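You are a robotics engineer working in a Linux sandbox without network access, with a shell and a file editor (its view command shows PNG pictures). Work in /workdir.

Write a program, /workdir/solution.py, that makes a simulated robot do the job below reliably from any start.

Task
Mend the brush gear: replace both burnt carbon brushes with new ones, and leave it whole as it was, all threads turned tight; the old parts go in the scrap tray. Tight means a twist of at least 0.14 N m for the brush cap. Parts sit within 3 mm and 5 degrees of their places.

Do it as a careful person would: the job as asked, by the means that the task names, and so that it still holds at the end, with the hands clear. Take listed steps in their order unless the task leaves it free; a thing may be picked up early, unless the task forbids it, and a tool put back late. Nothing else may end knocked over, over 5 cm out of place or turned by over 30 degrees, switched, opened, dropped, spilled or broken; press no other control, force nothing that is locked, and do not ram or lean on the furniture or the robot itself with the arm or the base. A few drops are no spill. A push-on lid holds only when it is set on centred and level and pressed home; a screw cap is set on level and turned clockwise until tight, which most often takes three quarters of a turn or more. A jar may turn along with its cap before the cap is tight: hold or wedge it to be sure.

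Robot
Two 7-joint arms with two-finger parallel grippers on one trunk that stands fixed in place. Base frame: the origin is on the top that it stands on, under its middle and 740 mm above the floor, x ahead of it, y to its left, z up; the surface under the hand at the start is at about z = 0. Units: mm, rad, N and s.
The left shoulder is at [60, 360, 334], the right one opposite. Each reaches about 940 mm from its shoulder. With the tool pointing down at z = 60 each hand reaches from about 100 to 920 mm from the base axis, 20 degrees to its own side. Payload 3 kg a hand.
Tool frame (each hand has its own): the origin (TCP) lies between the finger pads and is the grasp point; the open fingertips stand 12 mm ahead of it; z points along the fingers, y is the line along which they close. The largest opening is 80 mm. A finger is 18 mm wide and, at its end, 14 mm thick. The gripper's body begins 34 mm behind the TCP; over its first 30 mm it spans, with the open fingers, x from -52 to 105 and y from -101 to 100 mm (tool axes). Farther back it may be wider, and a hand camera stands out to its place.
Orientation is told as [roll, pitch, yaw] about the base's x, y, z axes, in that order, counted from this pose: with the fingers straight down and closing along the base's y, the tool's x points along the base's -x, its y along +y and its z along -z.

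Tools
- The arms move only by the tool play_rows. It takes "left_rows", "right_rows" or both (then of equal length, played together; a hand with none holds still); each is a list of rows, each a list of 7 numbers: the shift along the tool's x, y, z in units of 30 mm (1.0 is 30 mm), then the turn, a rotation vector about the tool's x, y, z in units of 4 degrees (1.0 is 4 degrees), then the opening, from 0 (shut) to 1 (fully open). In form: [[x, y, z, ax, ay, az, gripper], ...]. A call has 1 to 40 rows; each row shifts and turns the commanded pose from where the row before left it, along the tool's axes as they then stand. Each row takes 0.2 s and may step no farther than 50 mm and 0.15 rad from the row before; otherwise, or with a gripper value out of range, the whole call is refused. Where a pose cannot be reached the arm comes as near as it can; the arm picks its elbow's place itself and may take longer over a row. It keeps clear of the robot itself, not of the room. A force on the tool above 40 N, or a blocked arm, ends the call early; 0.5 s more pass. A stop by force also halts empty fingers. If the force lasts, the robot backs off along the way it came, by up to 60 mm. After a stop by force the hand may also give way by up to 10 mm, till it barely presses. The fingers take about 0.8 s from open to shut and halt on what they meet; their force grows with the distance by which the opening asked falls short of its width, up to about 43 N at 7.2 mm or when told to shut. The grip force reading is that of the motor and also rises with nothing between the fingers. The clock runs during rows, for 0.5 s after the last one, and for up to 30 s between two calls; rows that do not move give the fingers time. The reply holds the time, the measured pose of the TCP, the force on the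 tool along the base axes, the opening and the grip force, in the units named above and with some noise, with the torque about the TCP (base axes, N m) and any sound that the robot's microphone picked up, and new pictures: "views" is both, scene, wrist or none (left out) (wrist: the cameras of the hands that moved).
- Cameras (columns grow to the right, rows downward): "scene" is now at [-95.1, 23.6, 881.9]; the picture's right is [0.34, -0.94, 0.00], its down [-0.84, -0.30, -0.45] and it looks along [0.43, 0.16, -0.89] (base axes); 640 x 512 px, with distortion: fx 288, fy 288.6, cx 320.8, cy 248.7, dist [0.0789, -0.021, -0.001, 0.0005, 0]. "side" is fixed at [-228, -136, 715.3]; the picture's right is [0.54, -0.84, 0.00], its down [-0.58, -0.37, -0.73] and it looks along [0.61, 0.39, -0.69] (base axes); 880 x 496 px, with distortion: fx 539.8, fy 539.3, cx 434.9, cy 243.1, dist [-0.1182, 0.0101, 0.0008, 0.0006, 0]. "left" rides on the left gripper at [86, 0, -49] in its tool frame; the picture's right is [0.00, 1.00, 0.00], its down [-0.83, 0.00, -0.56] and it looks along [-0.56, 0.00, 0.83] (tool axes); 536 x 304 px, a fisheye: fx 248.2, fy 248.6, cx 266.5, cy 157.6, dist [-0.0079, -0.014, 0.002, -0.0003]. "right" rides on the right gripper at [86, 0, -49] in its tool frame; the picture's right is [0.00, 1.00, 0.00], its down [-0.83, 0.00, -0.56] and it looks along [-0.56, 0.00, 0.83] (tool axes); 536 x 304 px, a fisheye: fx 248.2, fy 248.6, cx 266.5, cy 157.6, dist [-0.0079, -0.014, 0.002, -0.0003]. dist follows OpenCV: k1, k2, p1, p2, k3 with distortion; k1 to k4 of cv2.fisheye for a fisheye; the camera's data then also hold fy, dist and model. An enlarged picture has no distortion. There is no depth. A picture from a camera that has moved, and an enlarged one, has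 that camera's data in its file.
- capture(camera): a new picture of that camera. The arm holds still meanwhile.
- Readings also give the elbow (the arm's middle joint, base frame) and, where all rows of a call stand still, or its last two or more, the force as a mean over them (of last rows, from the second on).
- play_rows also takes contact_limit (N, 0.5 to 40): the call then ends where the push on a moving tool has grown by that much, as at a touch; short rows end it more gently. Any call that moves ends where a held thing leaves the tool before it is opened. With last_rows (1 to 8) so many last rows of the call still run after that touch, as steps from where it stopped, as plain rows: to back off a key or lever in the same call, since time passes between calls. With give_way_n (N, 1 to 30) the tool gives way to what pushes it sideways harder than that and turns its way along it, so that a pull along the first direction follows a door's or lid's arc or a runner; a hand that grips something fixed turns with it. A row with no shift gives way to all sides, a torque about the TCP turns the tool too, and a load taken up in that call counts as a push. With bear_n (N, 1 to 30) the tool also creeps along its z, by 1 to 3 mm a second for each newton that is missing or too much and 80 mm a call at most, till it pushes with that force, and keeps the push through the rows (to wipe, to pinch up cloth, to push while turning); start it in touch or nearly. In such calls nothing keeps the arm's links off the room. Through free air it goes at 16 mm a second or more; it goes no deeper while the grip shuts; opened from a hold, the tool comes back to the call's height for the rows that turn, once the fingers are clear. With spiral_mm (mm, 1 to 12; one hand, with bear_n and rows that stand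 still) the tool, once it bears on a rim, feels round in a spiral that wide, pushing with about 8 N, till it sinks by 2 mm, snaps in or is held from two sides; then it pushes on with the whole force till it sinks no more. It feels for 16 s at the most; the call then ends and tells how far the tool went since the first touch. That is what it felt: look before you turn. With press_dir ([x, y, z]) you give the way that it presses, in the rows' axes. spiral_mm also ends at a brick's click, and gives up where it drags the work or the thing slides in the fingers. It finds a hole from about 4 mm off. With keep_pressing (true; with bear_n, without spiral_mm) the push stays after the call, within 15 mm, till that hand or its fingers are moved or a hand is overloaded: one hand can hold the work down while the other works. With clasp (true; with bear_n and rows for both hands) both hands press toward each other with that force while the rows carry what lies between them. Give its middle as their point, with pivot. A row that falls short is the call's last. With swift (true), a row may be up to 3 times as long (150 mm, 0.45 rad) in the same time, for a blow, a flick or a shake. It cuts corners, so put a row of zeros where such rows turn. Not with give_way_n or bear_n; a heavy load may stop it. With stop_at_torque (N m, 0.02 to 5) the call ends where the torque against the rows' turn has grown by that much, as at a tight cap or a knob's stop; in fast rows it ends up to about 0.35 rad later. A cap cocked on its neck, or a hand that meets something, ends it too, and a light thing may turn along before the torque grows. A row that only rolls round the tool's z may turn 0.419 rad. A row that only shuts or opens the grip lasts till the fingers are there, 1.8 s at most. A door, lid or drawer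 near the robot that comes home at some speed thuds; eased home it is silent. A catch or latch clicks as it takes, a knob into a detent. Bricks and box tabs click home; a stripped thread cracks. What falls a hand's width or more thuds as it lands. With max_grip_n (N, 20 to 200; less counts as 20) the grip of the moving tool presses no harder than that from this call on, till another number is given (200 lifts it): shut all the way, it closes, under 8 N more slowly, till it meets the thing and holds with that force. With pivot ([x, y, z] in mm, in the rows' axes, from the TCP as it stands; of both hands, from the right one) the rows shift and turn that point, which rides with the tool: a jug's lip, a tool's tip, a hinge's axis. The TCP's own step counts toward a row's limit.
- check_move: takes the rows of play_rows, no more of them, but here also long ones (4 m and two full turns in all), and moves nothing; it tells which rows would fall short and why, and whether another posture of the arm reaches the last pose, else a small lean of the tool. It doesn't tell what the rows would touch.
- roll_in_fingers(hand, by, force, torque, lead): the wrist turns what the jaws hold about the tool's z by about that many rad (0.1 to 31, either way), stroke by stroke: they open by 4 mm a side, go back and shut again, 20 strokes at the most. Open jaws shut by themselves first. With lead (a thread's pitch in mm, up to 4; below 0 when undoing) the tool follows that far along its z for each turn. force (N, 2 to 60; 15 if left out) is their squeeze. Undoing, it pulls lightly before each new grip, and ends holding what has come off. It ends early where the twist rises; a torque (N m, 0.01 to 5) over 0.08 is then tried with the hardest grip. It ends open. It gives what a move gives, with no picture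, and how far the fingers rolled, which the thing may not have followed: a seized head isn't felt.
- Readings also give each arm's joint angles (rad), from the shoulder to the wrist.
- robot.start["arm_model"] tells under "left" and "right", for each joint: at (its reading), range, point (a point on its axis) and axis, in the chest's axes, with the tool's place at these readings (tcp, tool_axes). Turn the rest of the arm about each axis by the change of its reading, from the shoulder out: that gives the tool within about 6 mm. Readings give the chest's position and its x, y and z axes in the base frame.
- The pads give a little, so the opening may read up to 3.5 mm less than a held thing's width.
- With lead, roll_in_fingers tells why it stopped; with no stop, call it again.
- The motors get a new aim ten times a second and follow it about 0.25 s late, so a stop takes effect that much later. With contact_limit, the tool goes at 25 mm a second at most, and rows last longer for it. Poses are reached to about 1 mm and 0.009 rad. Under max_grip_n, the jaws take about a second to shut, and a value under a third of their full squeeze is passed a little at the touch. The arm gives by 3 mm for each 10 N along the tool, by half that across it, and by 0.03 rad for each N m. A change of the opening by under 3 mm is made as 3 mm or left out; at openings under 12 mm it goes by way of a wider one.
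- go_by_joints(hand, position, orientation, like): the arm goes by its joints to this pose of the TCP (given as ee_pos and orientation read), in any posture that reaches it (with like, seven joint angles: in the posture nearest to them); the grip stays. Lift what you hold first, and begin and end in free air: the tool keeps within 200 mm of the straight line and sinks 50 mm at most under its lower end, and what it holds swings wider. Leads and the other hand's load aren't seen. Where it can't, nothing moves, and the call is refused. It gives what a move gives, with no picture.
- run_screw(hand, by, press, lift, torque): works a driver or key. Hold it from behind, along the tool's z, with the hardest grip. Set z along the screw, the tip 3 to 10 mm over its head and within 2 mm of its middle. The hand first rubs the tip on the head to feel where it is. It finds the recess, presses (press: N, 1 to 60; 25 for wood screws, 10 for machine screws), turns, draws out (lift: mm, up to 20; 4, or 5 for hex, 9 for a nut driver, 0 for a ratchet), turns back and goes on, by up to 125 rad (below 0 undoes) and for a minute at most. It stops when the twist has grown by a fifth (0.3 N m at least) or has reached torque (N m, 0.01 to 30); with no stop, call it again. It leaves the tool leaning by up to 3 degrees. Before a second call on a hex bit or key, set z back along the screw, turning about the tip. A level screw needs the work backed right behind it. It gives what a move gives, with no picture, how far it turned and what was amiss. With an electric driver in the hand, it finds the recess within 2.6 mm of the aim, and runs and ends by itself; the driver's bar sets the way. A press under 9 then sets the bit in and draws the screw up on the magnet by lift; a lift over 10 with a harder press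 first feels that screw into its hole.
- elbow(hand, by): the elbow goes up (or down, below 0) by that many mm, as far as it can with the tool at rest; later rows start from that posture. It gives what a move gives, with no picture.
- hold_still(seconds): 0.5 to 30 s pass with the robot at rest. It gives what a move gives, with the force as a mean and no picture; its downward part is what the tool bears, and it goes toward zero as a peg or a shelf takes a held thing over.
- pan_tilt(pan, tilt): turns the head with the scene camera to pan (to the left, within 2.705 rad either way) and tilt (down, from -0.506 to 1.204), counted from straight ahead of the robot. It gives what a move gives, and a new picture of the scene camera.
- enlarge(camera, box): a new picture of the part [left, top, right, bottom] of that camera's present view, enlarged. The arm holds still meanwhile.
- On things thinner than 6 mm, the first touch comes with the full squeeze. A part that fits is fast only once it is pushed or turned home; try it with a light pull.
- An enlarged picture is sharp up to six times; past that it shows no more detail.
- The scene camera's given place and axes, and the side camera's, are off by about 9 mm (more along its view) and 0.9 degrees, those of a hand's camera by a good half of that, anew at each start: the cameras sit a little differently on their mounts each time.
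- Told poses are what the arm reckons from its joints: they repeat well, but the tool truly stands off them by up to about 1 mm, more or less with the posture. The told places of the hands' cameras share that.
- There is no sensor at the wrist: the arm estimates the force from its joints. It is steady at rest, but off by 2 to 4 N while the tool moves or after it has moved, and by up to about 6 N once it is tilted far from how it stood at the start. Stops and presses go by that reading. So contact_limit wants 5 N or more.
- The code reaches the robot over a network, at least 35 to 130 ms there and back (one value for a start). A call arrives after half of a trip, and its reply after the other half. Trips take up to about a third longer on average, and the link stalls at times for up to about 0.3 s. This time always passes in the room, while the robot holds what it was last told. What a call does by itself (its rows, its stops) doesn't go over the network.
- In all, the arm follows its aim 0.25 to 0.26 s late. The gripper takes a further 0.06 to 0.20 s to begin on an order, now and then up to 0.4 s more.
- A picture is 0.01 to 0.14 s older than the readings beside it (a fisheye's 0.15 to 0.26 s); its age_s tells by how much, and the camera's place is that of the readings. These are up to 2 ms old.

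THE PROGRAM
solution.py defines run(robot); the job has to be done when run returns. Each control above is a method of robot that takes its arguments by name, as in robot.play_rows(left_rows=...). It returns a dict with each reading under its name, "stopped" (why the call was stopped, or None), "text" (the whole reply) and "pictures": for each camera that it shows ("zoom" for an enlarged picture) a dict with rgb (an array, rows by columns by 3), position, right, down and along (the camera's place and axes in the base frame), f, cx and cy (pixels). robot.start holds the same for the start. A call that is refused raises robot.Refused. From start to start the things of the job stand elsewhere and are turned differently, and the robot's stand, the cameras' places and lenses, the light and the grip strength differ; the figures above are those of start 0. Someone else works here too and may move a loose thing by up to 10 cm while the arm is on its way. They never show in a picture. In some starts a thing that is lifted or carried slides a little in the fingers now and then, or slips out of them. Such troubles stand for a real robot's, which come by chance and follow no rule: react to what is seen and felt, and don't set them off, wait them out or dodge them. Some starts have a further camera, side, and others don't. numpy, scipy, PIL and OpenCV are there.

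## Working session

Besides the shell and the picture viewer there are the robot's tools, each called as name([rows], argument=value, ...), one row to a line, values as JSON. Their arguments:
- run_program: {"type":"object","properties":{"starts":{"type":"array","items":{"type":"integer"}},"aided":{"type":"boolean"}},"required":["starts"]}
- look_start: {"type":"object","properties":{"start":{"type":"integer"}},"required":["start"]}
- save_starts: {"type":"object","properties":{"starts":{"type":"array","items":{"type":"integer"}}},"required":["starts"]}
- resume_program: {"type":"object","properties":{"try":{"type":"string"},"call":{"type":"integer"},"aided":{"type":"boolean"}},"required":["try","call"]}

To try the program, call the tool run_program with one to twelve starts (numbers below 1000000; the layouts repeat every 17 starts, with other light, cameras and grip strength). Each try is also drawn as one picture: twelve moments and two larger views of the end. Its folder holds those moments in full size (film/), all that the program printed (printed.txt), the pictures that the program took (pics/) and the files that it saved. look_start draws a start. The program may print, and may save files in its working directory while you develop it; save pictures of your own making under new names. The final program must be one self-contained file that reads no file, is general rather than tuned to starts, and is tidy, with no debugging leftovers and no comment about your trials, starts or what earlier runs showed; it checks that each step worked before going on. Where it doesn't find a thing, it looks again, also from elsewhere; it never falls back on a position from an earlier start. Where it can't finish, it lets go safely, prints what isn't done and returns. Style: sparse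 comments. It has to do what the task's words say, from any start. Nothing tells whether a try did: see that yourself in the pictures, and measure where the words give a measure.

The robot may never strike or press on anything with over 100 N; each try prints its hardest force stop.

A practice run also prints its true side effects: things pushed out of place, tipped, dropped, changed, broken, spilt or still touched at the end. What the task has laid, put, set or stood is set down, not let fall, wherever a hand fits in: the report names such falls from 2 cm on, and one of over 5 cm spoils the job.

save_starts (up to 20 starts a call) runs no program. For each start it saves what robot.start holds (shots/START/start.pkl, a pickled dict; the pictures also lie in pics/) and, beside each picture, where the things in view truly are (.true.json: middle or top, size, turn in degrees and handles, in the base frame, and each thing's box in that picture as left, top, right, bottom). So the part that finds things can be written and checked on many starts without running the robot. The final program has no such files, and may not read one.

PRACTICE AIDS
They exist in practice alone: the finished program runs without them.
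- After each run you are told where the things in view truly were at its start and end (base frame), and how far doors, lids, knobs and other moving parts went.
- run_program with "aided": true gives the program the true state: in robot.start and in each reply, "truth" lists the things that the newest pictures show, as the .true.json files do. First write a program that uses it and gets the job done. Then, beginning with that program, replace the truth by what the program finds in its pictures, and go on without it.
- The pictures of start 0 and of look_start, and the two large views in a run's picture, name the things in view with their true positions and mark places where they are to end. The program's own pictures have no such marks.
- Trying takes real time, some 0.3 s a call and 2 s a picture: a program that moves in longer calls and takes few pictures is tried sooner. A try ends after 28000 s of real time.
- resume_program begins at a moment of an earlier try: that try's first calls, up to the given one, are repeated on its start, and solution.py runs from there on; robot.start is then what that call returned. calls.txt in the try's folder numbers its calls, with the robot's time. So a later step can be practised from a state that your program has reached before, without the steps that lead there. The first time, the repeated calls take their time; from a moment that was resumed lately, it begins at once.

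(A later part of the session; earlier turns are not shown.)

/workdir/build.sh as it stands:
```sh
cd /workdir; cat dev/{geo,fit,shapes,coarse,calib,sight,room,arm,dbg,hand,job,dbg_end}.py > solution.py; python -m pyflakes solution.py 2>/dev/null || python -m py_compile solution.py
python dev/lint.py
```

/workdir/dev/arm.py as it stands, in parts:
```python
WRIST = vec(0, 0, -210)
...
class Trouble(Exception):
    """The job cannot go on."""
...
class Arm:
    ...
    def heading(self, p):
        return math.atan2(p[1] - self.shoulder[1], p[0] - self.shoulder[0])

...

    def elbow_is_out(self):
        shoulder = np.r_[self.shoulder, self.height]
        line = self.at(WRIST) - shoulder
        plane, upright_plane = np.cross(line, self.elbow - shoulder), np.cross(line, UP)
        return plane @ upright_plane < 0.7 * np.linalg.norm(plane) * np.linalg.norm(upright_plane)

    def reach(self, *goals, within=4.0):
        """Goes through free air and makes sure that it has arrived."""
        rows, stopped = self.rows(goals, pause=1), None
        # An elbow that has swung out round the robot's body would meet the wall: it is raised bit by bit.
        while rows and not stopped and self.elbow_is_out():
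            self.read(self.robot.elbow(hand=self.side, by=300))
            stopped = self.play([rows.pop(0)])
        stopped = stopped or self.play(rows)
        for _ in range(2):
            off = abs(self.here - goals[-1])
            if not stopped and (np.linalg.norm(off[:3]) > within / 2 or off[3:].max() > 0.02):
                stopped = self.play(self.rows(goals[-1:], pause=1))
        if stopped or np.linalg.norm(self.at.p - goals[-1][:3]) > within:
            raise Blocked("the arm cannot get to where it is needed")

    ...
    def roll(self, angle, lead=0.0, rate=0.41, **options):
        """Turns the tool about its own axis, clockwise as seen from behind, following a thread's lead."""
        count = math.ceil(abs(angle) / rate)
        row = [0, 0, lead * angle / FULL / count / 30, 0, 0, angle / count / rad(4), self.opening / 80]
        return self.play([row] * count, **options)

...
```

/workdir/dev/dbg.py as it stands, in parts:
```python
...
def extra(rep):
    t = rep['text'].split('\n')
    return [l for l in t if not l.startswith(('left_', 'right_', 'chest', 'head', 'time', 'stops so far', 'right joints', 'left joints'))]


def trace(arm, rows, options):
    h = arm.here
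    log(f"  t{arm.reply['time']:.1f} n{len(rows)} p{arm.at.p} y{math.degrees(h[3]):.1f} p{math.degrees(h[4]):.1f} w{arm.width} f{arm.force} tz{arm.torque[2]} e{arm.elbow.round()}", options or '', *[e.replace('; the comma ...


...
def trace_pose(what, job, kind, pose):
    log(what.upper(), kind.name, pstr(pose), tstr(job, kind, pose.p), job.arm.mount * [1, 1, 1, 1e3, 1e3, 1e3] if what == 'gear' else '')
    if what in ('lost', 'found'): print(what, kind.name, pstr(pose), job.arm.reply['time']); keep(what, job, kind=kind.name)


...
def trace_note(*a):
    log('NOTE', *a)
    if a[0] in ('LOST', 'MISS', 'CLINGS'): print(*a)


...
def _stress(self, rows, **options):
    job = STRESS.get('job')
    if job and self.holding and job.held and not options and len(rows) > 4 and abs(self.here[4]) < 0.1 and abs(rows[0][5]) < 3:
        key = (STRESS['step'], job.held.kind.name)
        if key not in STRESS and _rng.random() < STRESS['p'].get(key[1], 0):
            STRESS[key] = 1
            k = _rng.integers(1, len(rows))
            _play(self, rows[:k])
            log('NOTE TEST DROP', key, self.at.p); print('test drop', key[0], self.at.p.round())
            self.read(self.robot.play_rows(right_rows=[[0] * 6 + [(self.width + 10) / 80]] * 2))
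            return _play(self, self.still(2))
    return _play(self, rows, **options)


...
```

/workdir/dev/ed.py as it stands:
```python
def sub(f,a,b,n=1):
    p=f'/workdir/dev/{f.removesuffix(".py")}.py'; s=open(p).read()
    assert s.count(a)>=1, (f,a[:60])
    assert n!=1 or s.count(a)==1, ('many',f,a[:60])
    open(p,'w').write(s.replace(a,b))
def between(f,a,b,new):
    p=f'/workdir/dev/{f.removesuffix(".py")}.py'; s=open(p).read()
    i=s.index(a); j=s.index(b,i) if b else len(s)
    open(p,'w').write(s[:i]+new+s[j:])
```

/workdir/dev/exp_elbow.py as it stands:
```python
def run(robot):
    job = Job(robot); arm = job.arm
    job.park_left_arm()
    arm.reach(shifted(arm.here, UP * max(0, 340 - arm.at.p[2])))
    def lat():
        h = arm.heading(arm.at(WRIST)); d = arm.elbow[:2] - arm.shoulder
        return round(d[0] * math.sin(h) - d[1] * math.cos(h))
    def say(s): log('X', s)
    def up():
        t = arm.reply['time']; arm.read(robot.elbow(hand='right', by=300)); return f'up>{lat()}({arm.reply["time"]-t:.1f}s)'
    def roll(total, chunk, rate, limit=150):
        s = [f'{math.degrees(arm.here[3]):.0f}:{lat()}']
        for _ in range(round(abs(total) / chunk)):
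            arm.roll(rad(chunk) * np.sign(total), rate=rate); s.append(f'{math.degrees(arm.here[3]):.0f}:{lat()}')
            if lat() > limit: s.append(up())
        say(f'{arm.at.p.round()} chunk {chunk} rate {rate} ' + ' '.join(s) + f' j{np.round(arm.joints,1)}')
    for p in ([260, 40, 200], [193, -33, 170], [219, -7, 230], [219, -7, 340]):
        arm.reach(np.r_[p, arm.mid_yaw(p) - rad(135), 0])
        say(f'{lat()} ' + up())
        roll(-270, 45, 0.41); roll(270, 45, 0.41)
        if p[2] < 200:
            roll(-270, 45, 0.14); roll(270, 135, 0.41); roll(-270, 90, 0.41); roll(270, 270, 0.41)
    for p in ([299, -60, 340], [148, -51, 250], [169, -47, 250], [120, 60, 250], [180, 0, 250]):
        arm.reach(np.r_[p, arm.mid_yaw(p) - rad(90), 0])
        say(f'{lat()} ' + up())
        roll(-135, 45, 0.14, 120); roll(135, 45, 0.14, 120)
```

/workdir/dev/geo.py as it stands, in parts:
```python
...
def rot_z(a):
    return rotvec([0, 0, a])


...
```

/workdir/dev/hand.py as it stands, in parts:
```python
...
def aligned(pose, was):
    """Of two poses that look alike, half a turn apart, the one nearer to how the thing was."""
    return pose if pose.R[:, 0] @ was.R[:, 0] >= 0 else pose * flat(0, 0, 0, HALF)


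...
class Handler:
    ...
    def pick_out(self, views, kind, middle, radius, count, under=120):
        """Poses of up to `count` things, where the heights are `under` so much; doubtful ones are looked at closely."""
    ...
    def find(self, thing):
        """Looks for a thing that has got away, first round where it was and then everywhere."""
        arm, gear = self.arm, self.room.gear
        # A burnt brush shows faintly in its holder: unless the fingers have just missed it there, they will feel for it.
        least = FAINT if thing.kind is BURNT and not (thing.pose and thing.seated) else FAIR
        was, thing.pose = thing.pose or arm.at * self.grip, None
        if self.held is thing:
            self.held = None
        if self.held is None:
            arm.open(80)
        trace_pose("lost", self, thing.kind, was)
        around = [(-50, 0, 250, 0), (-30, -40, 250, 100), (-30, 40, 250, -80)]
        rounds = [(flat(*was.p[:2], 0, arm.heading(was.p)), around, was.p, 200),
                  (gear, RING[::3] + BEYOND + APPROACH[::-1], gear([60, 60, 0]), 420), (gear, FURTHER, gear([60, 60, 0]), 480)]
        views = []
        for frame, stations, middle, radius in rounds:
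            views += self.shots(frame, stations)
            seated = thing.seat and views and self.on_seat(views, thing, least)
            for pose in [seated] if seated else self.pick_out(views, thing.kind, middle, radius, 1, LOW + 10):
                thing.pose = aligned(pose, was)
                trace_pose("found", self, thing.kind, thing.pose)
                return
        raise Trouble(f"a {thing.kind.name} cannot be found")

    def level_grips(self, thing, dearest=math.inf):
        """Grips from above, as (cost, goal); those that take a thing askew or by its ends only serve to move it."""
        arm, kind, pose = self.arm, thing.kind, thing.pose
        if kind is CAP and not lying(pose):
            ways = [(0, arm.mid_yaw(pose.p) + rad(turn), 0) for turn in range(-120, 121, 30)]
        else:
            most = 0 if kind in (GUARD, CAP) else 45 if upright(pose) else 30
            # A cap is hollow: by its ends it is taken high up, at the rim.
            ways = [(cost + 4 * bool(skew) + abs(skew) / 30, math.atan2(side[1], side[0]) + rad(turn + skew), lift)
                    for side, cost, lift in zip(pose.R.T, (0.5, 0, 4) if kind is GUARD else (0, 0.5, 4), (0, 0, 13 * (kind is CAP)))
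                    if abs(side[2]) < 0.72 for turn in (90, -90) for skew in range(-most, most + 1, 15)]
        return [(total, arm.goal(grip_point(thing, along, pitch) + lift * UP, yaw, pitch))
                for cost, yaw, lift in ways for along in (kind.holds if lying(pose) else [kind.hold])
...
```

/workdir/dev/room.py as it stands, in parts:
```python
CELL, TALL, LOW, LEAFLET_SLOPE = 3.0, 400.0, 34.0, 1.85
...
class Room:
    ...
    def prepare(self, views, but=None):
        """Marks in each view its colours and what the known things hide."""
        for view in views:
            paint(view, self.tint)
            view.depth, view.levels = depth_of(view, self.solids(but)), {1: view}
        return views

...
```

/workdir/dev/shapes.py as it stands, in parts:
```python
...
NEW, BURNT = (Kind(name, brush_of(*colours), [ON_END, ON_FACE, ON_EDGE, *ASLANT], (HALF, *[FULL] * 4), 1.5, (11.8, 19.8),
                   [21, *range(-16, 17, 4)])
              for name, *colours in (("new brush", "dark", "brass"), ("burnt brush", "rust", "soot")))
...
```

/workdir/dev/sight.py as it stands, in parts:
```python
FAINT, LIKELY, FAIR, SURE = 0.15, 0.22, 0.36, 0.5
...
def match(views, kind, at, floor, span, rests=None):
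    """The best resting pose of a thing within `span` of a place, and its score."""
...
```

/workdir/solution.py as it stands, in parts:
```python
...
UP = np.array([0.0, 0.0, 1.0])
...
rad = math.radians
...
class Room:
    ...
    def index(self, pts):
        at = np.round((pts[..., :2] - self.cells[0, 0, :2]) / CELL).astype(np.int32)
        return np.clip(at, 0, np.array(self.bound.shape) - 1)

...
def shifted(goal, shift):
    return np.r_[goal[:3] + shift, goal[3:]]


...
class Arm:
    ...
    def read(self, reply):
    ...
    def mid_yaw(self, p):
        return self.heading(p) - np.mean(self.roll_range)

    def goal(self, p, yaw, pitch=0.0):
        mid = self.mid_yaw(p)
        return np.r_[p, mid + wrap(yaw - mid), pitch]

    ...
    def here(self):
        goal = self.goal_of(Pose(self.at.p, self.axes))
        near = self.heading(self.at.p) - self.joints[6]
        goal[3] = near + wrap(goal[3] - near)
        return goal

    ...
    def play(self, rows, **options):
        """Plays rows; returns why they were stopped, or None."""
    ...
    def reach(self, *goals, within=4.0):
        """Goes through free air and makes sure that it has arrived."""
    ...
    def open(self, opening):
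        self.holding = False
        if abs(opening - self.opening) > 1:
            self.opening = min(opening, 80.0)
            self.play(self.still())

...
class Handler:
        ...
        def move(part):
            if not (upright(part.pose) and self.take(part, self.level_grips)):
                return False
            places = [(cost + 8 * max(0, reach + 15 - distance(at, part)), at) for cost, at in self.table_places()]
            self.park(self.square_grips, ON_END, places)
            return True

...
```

```bash
cd /workdir; grep '^X' runs/043_start3/log.txt | sed 's/  */ /g'; grep -c leant runs/043_start3/log.txt
```

```text
X 1 up>1(0.9s)
X [260. 41. 200.] chunk 45 rate 0.41 -27:1 18:1 63:1 108:2 153:2 198:3 243:3 j[ 1.2 -0.1 -0.1 2.6 -0. 0.7 -3.1]
X [260. 40. 200.] chunk 45 rate 0.41 243:3 198:2 153:1 108:-1 63:-3 18:-4 -27:-5 j[ 0.9 -0.1 0.2 2.6 0. 0.7 1.6]
X -21 up>-21(0.9s)
X [193. -33. 171.] chunk 45 rate 0.41 -22:-21 23:-11 68:3 113:14 158:27 203:39 248:57 j[ 1.7 -0.3 -0.6 2.9 -0.3 0.6 -2.9]
X [193. -32. 170.] chunk 45 rate 0.41 248:57 203:39 158:26 113:16 68:3 23:-11 -22:-20 j[ 1. -0.3 0.2 2.9 0.1 0.6 1.5]
X [193. -33. 171.] chunk 45 rate 0.14 -22:-20 23:-9 68:5 113:15 158:25 203:42 248:55 j[ 1.7 -0.3 -0.6 2.9 -0.3 0.6 -2.9]
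X [193. -33. 170.] chunk 135 rate 0.41 248:55 113:12 -22:-22 j[ 1. -0.3 0.3 2.9 0.1 0.6 1.5]
X [193. -33. 170.] chunk 90 rate 0.41 -22:-22 68:3 158:27 248:57 j[ 1.7 -0.3 -0.6 2.9 -0.3 0.6 -2.9]
X [193. -33. 170.] chunk 270 rate 0.41 248:57 -22:-20 j[ 1. -0.3 0.2 2.9 0.1 0.6 1.5]
X -23 up>-23(0.9s)
X [219. -7. 230.] chunk 45 rate 0.41 -24:-23 21:-10 66:5 111:16 156:33 201:46 246:67 j[ 1.7 -0.4 -0.6 2.7 -0.3 0.8 -2.9]
X [219. -7. 230.] chunk 45 rate 0.41 246:67 201:46 156:32 111:17 66:6 21:-10 -24:-21 j[ 1. -0.3 0.2 2.7 0.1 0.8 1.5]
X -33 up>-33(0.9s)
X [219. -8. 340.] chunk 45 rate 0.41 -24:-33 21:-7 66:17 111:38 156:66 201:94 246:128 j[ 1.9 -0.6 -0.7 2.5 -0.4 1.2 -2.8]
X [219. -7. 340.] chunk 45 rate 0.41 246:128 201:90 156:64 111:40 66:13 21:-8 -24:-29 j[ 1. -0.5 0.2 2.6 0.1 1.1 1.5]
X 10 up>9(0.9s)
X [299. -60. 340.] chunk 45 rate 0.14 6:9 51:35 96:62 141:91 j[ 1.4 -0.6 -0.5 2.6 -0.3 1.1 -1.3]
X [299. -60. 340.] chunk 45 rate 0.14 141:91 96:61 51:32 6:8 j[ 0.9 -0.5 -0. 2.6 -0. 1.1 0.8]
X -19 up>-18(0.9s)
X [148. -51. 250.] chunk 45 rate 0.14 29:-18 74:14 119:47 164:79 j[ 1.7 -0.7 -0.4 2.9 -0.3 0.9 -1.3]
X [148. -51. 250.] chunk 45 rate 0.14 164:79 119:48 74:13 29:-17 j[ 1.2 -0.6 0.1 2.9 0.1 0.9 0.7]
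X -13 up>-13(0.9s)
X [169. -47. 250.] chunk 45 rate 0.14 26:-13 71:16 116:46 161:77 j[ 1.6 -0.6 -0.4 2.8 -0.3 0.9 -1.3]
X [169. -47. 250.] chunk 45 rate 0.14 161:77 116:43 71:15 26:-13 j[ 1.2 -0.6 0.1 2.8 0.1 0.9 0.7]
X -15 up>-15(0.8s)
X [120. 60. 250.] chunk 45 rate 0.14 37:-15 82:-5 127:1 172:7 j[ 1.5 -0.3 -0.1 2.6 -0. 0.8 -1.6]
X [120. 60. 250.] chunk 45 rate 0.14 172:7 127:2 82:-8 37:-13 j[ 1.3 -0.3 0.2 2.6 0.1 0.8 0.7]
X -12 up>-12(0.9s)
X [179. -0. 250.] chunk 45 rate 0.14 27:-12 72:7 117:22 162:43 j[ 1.6 -0.4 -0.3 2.7 -0.2 0.8 -1.4]
X [180. -0. 250.] chunk 45 rate 0.14 162:43 117:22 72:6 27:-10 j[ 1.2 -0.4 0.1 2.7 0. 0.8 0.8]
0
```

```bash
cd /workdir; python - <<'E'
s=open('dev/exp_elbow.py').read()
i=s.index('    for p in ([260')
s=s[:i]+'''    for p in ([345, -75, 250], [345, -75, 105], [310, -110, 105], [310, -110, 140]):
        arm.reach(np.r_[p, arm.mid_yaw(p) - rad(135), 0])
        say(f'{lat()} ' + up())
        if p[2] < 200:
            roll(-270, 30, 0.41, 170); roll(270, 90, 0.41); roll(-270, 90, 0.41, 100); roll(270, 270, 0.41);  roll(-270, 45, 0.41, 70); roll(270, 270, 0.41)
    for lim in (170, 100, 60):
        arm.reach(np.r_[310, -110, 200, arm.here[3], 0])
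        arm.reach(np.r_[302, 327, 200, rad(55), 0]); arm.reach(np.r_[302, 327, 142, rad(55), 0])
        rows = arm.rows([np.r_[244, 18, 150, rad(244), 0]])
        s = []
        for i in range(0, len(rows), 3):
            arm.play(rows[i:i + 3]); s.append(f'{math.degrees(arm.here[3]):.0f}:{lat()}')
            if lat() > lim: s.append(up() + f'{np.round(arm.joints,1)}')
        say(' '.join(s) + f' j{np.round(arm.joints,1)}')
        arm.reach(shifted(arm.here, 50 * UP))
'''
open('dev/exp_elbow.py','w').write(s)
E
cat dev/{geo,fit,shapes,coarse,calib,sight,room,arm,dbg,hand,job,exp_elbow}.py > solution.py
```

```text
(no output)
```

run_program(starts=[3], aided=true)

```text
start 3: the program crashed; ended at 128 s after 93 calls; force stops 0; side effects: none; picture: runs/044_start3/film.png
truly, at the start (base frame, mm): new carbon brush middle [94.0, 56.0, 23.0], turned -133.0 degrees; new carbon brush middle [189.0, 81.0, 23.0], turned 163.0 degrees; brush guard middle [219.0, -7.0, 104.0], turned -135.0 degrees; scrap top [369.0, 123.0, 4.0], turned 135.0 degrees; leaflet middle [510.0, -24.0, 133.0], turned -135.0 degrees; blue coil middle [520.0, 322.0, 12.0], turned -139.0 degrees; hand nut middle [562.0, 244.0, 8.0], turned -135.0 degrees; red coil middle [583.0, 392.0, 12.0], turned -155.0 degrees; connection board middle [651.0, 297.0, 9.0], turned -135.0 degrees; yellow coil middle [453.0, 389.0, 12.0], turned -116.0 degrees; blue coil middle [520.0, 463.0, 12.0], turned -150.0 degrees; scrap tray middle [369.0, 123.0, 15.0], turned 135.0 degrees
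truly, at the end (base frame, mm): new carbon brush middle [94.0, 56.0, 23.0], turned -133.0 degrees; new carbon brush middle [189.0, 81.0, 23.0], turned 163.0 degrees; brush guard middle [219.0, -7.0, 104.0], turned -135.0 degrees; scrap top [369.0, 123.0, 4.0], turned 135.0 degrees; scrap tray middle [369.0, 123.0, 15.0], turned 135.0 degrees; leaflet middle [587.0, 33.0, 133.0], turned -131.0 degrees
Traceback (most recent call last):
  File "solution.py", line 1843, in run
    arm.reach(np.r_[310, -110, 200, arm.here[3], 0])
    ~~~~~~~~~^^^^^^^^^^^^^^^^^^^^^^^^^^^^^^^^^^^^^^^
  File "solution.py", line 860, in reach
    raise Blocked("the arm cannot get to where it is needed")
<run_path>.Blocked: the arm cannot get to where it is needed
```

```bash
cd /workdir; grep '^X' runs/044_start3/log.txt | sed 's/  */ /g'; grep -c leant runs/044_start3/log.txt
```

```text
X 14 up>14(0.9s)
X -3 up>-3(0.9s)
X [345. -75. 104.] chunk 30 rate 0.41 -45:-3 -15:-2 15:0 45:0 75:1 105:3 135:5 165:6 195:6 225:8 j[ 0.5 0.1 0.3 2.7 -0.1 0.4 -3.1]
X [345. -75. 105.] chunk 90 rate 0.41 225:8 135:6 45:3 -45:0 j[ 0.8 0.1 0. 2.7 -0. 0.4 1.6]
X [345. -75. 105.] chunk 90 rate 0.41 -45:0 45:4 135:8 225:11 j[ 0.4 0.1 0.4 2.7 -0.1 0.4 -3.1]
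X [346. -75. 105.] chunk 270 rate 0.41 225:11 -45:3 j[ 0.7 0.1 0.1 2.7 -0. 0.4 1.6]
X [345. -75. 105.] chunk 45 rate 0.41 -45:3 0:4 45:6 90:8 135:10 180:11 225:14 j[ 0.3 0.1 0.5 2.7 -0.1 0.4 -3.1]
X [345. -74. 105.] chunk 270 rate 0.41 225:14 -45:4 j[ 0.6 0.1 0.2 2.7 -0. 0.4 1.6]
X -3 up>-3(0.9s)
X [ 310. -111. 105.] chunk 30 rate 0.41 -45:-3 -15:-2 15:-2 45:-2 75:-2 105:-2 135:-2 165:-1 195:0 225:0 j[ 0.8 -0. 0. 2.9 0. 0.3 -3.2]
X [ 310. -110. 105.] chunk 90 rate 0.41 225:0 135:-1 45:-2 -45:-4 j[ 0.5 -0. 0.3 2.9 0. 0.3 1.6]
X [ 310. -110. 105.] chunk 90 rate 0.41 -45:-4 45:-3 135:-2 225:-2 j[ 0.7 -0. 0.1 2.9 0. 0.3 -3.2]
X [ 310. -111. 105.] chunk 270 rate 0.41 225:-2 -45:-6 j[ 0.5 -0. 0.3 2.9 0. 0.3 1.5]
X [ 310. -111. 106.] chunk 45 rate 0.41 -45:-6 0:-4 45:-5 90:-3 135:-3 180:-3 225:-3 j[ 0.6 -0. 0.1 2.9 0. 0.3 -3.2]
X [ 310. -111. 105.] chunk 270 rate 0.41 225:-3 -45:-7 j[ 0.4 -0. 0.4 2.9 0. 0.3 1.5]
X -18 up>-18(0.9s)
X [ 310. -110. 139.] chunk 30 rate 0.41 -45:-18 -15:-14 15:-10 45:-6 75:-2 105:1 135:6 165:8 195:13 225:17 j[ 1. -0.2 -0.3 2.9 -0.1 0.4 -3.1]
X [ 310. -110. 140.] chunk 90 rate 0.41 225:17 135:3 45:-5 -45:-20 j[ 0.5 -0.2 0.3 2.9 0.1 0.4 1.5]
X [ 309. -110. 140.] chunk 90 rate 0.41 -45:-20 45:-7 135:4 225:16 j[ 1. -0.2 -0.3 2.9 -0.1 0.4 -3.1]
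X [ 310. -109. 140.] chunk 270 rate 0.41 225:16 -45:-21 j[ 0.5 -0.2 0.4 2.9 0.2 0.4 1.5]
X [ 310. -109. 140.] chunk 45 rate 0.41 -45:-21 0:-14 45:-9 90:-3 135:7 180:13 225:19 j[ 1.1 -0.2 -0.3 2.9 -0.1 0.4 -3. ]
X [ 310. -110. 140.] chunk 270 rate 0.41 225:19 -45:-22 j[ 0.5 -0.2 0.4 2.9 0.2 0.4 1.5]
X 79:77 102:89 126:100 149:107 173:112 197:113 220:123 244:148 j[-0.5 0.5 1.6 2.6 -0.8 0.7 -2.6]
1
```

```bash
cd /workdir; python - <<'E'
s=open('dev/exp_elbow.py').read()
i=s.index('    for p in ([345')
s=s[:i]+'''    def move(goal, lim, n):
        rows = arm.rows([goal]); s = [f'{lat()}/{arm.joints[2]:.1f}']
        for i in range(0, len(rows), n):
            if arm.joints[2] > lim or lat() > 115:
                p = arm.at.p; s.append(up() + f'{arm.joints[2]:.1f} d{np.linalg.norm(arm.at.p-p):.1f}')
            arm.play(rows[i:i + n]); s.append(f'{lat()}/{arm.joints[2]:.1f}')
        say(f'{goal[:3]} {math.degrees(goal[3]):.0f} ' + ' '.join(s) + f' j{np.round(arm.joints,1)}')
    arm.reach(np.r_[302, 327, 340, arm.here[3], 0])
    for lim, n in ((0.4, 40), (0.4, 8), (0.7, 8)):
        say(f'lim {lim} n {n}')
        for p, yaw in (([302, 327, 150], 55), ([244, 18, 150], 244), ([430, 221, 150], 222), ([192, -33, 150], 248), ([192, -33, 150], -22), ([192, -33, 150], 248), ([178, 148, 150], 165), ([219, -7, 230], -35), ([219, -7, 230], 230), ([320, 220, 290], 215), ([219, -7, 340], 45), ([389, -120, 340], 135)):
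            move(np.r_[p, rad(yaw), 0], lim, n)
'''
open('dev/exp_elbow.py','w').write(s)
E
cat dev/{geo,fit,shapes,coarse,calib,sight,room,arm,dbg,hand,job,exp_elbow}.py > solution.py
```

```text
(no output)
```

run_program(starts=[3], aided=true)

```text
start 3: the program ran to its end; ended at 219 s after 98 calls; force stops 0; side effects: none; picture: runs/045_start3/film.png
truly, at the start (base frame, mm): new carbon brush middle [94.0, 56.0, 23.0], turned -133.0 degrees; new carbon brush middle [189.0, 81.0, 23.0], turned 163.0 degrees; brush guard middle [219.0, -7.0, 104.0], turned -135.0 degrees; scrap top [369.0, 123.0, 4.0], turned 135.0 degrees; leaflet middle [510.0, -24.0, 133.0], turned -135.0 degrees; blue coil middle [520.0, 322.0, 12.0], turned -139.0 degrees; hand nut middle [562.0, 244.0, 8.0], turned -135.0 degrees; red coil middle [583.0, 392.0, 12.0], turned -155.0 degrees; connection board middle [651.0, 297.0, 9.0], turned -135.0 degrees; yellow coil middle [453.0, 389.0, 12.0], turned -116.0 degrees; blue coil middle [520.0, 463.0, 12.0], turned -150.0 degrees; scrap tray middle [369.0, 123.0, 15.0], turned 135.0 degrees
truly, at the end (base frame, mm): new carbon brush middle [94.0, 56.0, 23.0], turned -133.0 degrees; new carbon brush middle [189.0, 81.0, 23.0], turned 163.0 degrees; brush guard middle [219.0, -7.0, 104.0], turned -135.0 degrees; scrap top [369.0, 123.0, 4.0], turned 135.0 degrees; leaflet middle [510.0, -24.0, 133.0], turned -135.0 degrees; scrap tray middle [369.0, 123.0, 15.0], turned 135.0 degrees
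```

```bash
cd /workdir; grep '^X' runs/045_start3/log.txt | sed 's/  */ /g; s/(.\..s)/|/g; s/ d0\.[0-9]//g'; grep -c leant runs/045_start3/log.txt
```

```text
X lim 0.4 n 40
X [302. 327. 150.] 55 -8/-0.1 5/0.0 j[ 1.2 0.8 0. 1.4 -0. 1. 0.3]
X [244. 18. 150.] 244 5/0.0 -6/0.6 j[ 0.5 -0. 0.6 2.7 0. 0.5 -3.2]
X [430. 221. 150.] 222 -6/0.6 up>-6|0.6 51/0.4 j[ 0.7 0.7 0.4 1.6 -0.3 0.9 -2.7]
X [192. -33. 150.] 248 51/0.4 -46/0.6 j[ 0.7 -0.2 0.6 2.9 0.3 0.5 -3.4]
X [192. -33. 150.] -22 -46/0.6 up>-46|0.6 -207/1.4 j[ 0. -0.7 1.4 2.8 1. 0.8 0.9]
X [192. -33. 150.] 248 -207/1.4 up>-72|0.8 -4/0.1 j[ 1.1 -0.2 0.1 2.9 0. 0.5 -3.2]
X [178. 148. 150.] 165 -4/0.1 11/0.2 j[ 1.2 0.2 0.2 2.3 -0.1 0.6 -1.5]
X [219. -7. 230.] -35 11/0.2 -13/0.1 j[ 1. -0.3 0.1 2.7 0.1 0.8 1.7]
X [219. -7. 230.] 230 -13/0.1 73/-0.6 j[ 1.7 -0.4 -0.6 2.7 -0.3 0.8 -2.6]
X [320. 220. 290.] 215 73/-0.6 -57/-0.7 j[ 1.7 0.4 -0.7 1.8 0.3 1.1 -2.8]
X [219. -7. 340.] 45 -57/-0.7 81/-0.4 j[ 1.6 -0.6 -0.4 2.5 -0.3 1.1 0.6]
X [ 389. -120. 340.] 135 81/-0.4 193/-0.9 j[ 1.7 -0.8 -0.9 2.5 -0.6 1.3 -0.9]
X lim 0.4 n 8
X [302. 327. 150.] 55 193/-0.9 up>51|-0.3 -8/-0.1 -12/-0.1 j[ 1.3 0.8 -0.1 1.4 0.1 1. 0.2]
X [244. 18. 150.] 244 -12/-0.1 10/0.1 20/0.3 -4/0.4 j[ 0.7 -0. 0.4 2.7 0. 0.5 -3.2]
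X [430. 221. 150.] 222 -4/0.4 28/0.2 j[ 0.8 0.6 0.2 1.6 -0.2 0.9 -2.8]
X [192. -33. 150.] 248 28/0.2 -28/0.4 j[ 0.8 -0.2 0.4 2.9 0.2 0.5 -3.3]
X [192. -33. 150.] -22 -28/0.4 -41/0.5 up>-41|0.5 -57/0.7 up>-12|0.2 -21/0.3 -36/0.5 up>-36|0.5 -41/0.5 j[ 0.7 -0.2 0.5 2.9 0.3 0.5 1.4]
X [192. -33. 150.] 248 -41/0.5 up>-40|0.5 -26/0.4 -14/0.2 -3/0.0 12/-0.2 15/-0.2 j[ 1.4 -0.2 -0.2 2.9 -0.1 0.5 -3.1]
X [178. 148. 150.] 165 15/-0.2 -3/-0.1 -5/-0.1 j[ 1.4 0.2 -0.1 2.3 0. 0.6 -1.6]
X [219. -7. 230.] -35 -5/-0.1 -3/-0.2 11/-0.3 12/-0.1 15/-0.1 j[ 1.3 -0.3 -0.1 2.7 -0.1 0.8 1.8]
X [219. -7. 230.] 230 15/-0.1 33/-0.3 55/-0.5 83/-0.7 117/-0.9 up>68|-0.6 74/-0.6 j[ 1.7 -0.4 -0.6 2.7 -0.3 0.8 -2.6]
X [320. 220. 290.] 215 74/-0.6 -54/-0.7 j[ 1.7 0.4 -0.7 1.8 0.3 1.1 -2.8]
X [219. -7. 340.] 45 -54/-0.7 -5/-0.8 67/-0.6 75/-0.4 j[ 1.6 -0.6 -0.4 2.5 -0.2 1.1 0.6]
X [ 389. -120. 340.] 135 75/-0.4 164/-0.8 up>65|-0.4 90/-0.6 j[ 1.2 -0.5 -0.6 2.5 -0.3 1.1 -1.5]
X lim 0.7 n 8
X [302. 327. 150.] 55 90/-0.6 -34/-0.3 -44/-0.3 j[ 1.5 0.8 -0.3 1.4 0.3 1. 0.1]
X [244. 18. 150.] 244 -44/-0.3 -23/-0.2 0/0.0 -1/0.1 j[ 1. -0. 0.1 2.7 -0. 0.5 -3.1]
X [430. 221. 150.] 222 -1/0.1 -6/-0.0 j[ 1. 0.6 -0. 1.6 0. 0.9 -2.9]
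X [192. -33. 150.] 248 -6/-0.0 -6/0.1 j[ 1.1 -0.2 0.1 2.9 0. 0.5 -3.2]
X [192. -33. 150.] -22 -6/0.1 -17/0.2 -30/0.4 -45/0.6 -60/0.7 up>-19|0.3 -23/0.3 j[ 0.9 -0.2 0.3 2.9 0.2 0.5 1.5]
X [192. -33. 150.] 248 -23/0.3 -12/0.2 -2/0.0 13/-0.2 24/-0.3 26/-0.4 j[ 1.5 -0.2 -0.4 2.9 -0.2 0.5 -3. ]
X [178. 148. 150.] 165 26/-0.4 -9/-0.2 -22/-0.3 j[ 1.7 0.2 -0.3 2.3 0.1 0.6 -1.6]
X [219. -7. 230.] -35 -22/-0.3 -6/-0.4 20/-0.5 34/-0.3 34/-0.3 j[ 1.4 -0.3 -0.3 2.7 -0.1 0.8 1.9]
X [219. -7. 230.] 230 34/-0.3 57/-0.5 86/-0.7 124/-0.9 up>76|-0.6 107/-0.8 121/-0.9 j[ 2. -0.5 -0.9 2.7 -0.5 0.9 -2.5]
X [320. 220. 290.] 215 121/-0.9 up>66|-0.6 -49/-0.6 j[ 1.7 0.4 -0.6 1.8 0.2 1.1 -2.7]
X [219. -7. 340.] 45 -49/-0.6 -5/-0.7 59/-0.6 68/-0.4 j[ 1.6 -0.5 -0.4 2.6 -0.2 1.1 0.6]
X [ 389. -120. 340.] 135 68/-0.4 158/-0.8 up>39|-0.2 66/-0.4 j[ 1.1 -0.5 -0.4 2.5 -0.2 1.1 -1.6]
1
```

```bash
cd /workdir/dev; python - <<'E'
from ed import *
between('arm','    def elbow_is_out(','        for _ in range(2):\n            off','''    def mind_elbow(self):
        """Raises an elbow that has drifted to one side; left to itself it would swing out against the wall."""
        if abs((self.elbow[:2] - self.shoulder) @ rot_z(self.heading(self.at(WRIST)))[:2, 1]) > 50:
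            self.read(self.robot.elbow(hand=self.side, by=300))

    def reach(self, *goals, within=4.0):
        """Goes through free air and makes sure that it has arrived."""
        rows, stopped = self.rows(goals, pause=1), None
        for stretch in np.array_split(rows, math.ceil(len(rows) / 6)):
            self.mind_elbow()
            if stopped := self.play(stretch):
                break
''')
sub('arm','''        count = math.ceil(abs(angle) / rate)
''','''        self.mind_elbow()
        count = math.ceil(abs(angle) / rate)
''')
sub('hand','''                trace_pose("found", self, thing.kind, thing.pose)
                return
        raise Trouble(f"a {thing.kind.name} cannot be found")
''','''                trace_pose("found", self, thing.kind, thing.pose)
                return self.review(views, thing, was.p)
        raise Trouble(f"a {thing.kind.name} cannot be found")

    def review(self, views, but, middle):
        """Finds anew those other loose things round a place that some views no longer show where they were."""
        for thing in self.room.things:
            kind, was = thing.kind, thing.pose
            if was and thing is not but and kind is not BURNT and not thing.seated and math.dist(was.p, middle) < 200:
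                _, score = match(self.room.prepare(views, thing), kind, was.p * [1, 1, 0], was(kind.corners)[:, 2].min(), 6)
                trace_note("review", kind.name, was.p, score)
                if score < SURE:
                    thing.pose = None
                    thing.pose = aligned([*self.pick_out(views, kind, was.p, 130, 1, LOW + 10), was][0], was)
                    trace_pose("reviewed", self, kind, thing.pose)
''')
sub('dbg',"e{arm.elbow.round()}\"","e{arm.elbow.round()} j{arm.joints[2]:.1f}\"")
sub('dbg',"    return [l for l in t if not l.startswith(('left_',","    return [l for l in t if not l.startswith(('hardest', 'left_',")
E
cd ..; sed -i 's/ and len(rows) > 4 and/ and len(rows) > 3 and/; s/_rng.random() < STRESS\[.p.\].get(key\[1\], 0)/_rng.random() < STRESS["p"].get(key[1], 0) \/ 3/' dev/dbg.py; bash build.sh; grep -n 'def reach' -A16 dev/arm.py
```

```text
attr? 1058 job __dict__
unused: ['VERBOSE', 'TRUTH']
151:    def reach(self, *goals, within=4.0):
152-        """Goes through free air and makes sure that it has arrived."""
153-        rows, stopped = self.rows(goals, pause=1), None
154-        for stretch in np.array_split(rows, math.ceil(len(rows) / 6)):
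155-            self.mind_elbow()
156-            if stopped := self.play(stretch):
157-                break
158-        for _ in range(2):
159-            off = abs(self.here - goals[-1])
160-            if not stopped and (np.linalg.norm(off[:3]) > within / 2 or off[3:].max() > 0.02):
161-                stopped = self.play(self.rows(goals[-1:], pause=1))
162-        if stopped or np.linalg.norm(self.at.p - goals[-1][:3]) > within:
163-            raise Blocked("the arm cannot get to where it is needed")
164-
165-    def still(self, count=1):
166-        return [[0, 0, 0, 0, 0, 0, self.opening / 80]] * count
167-
```

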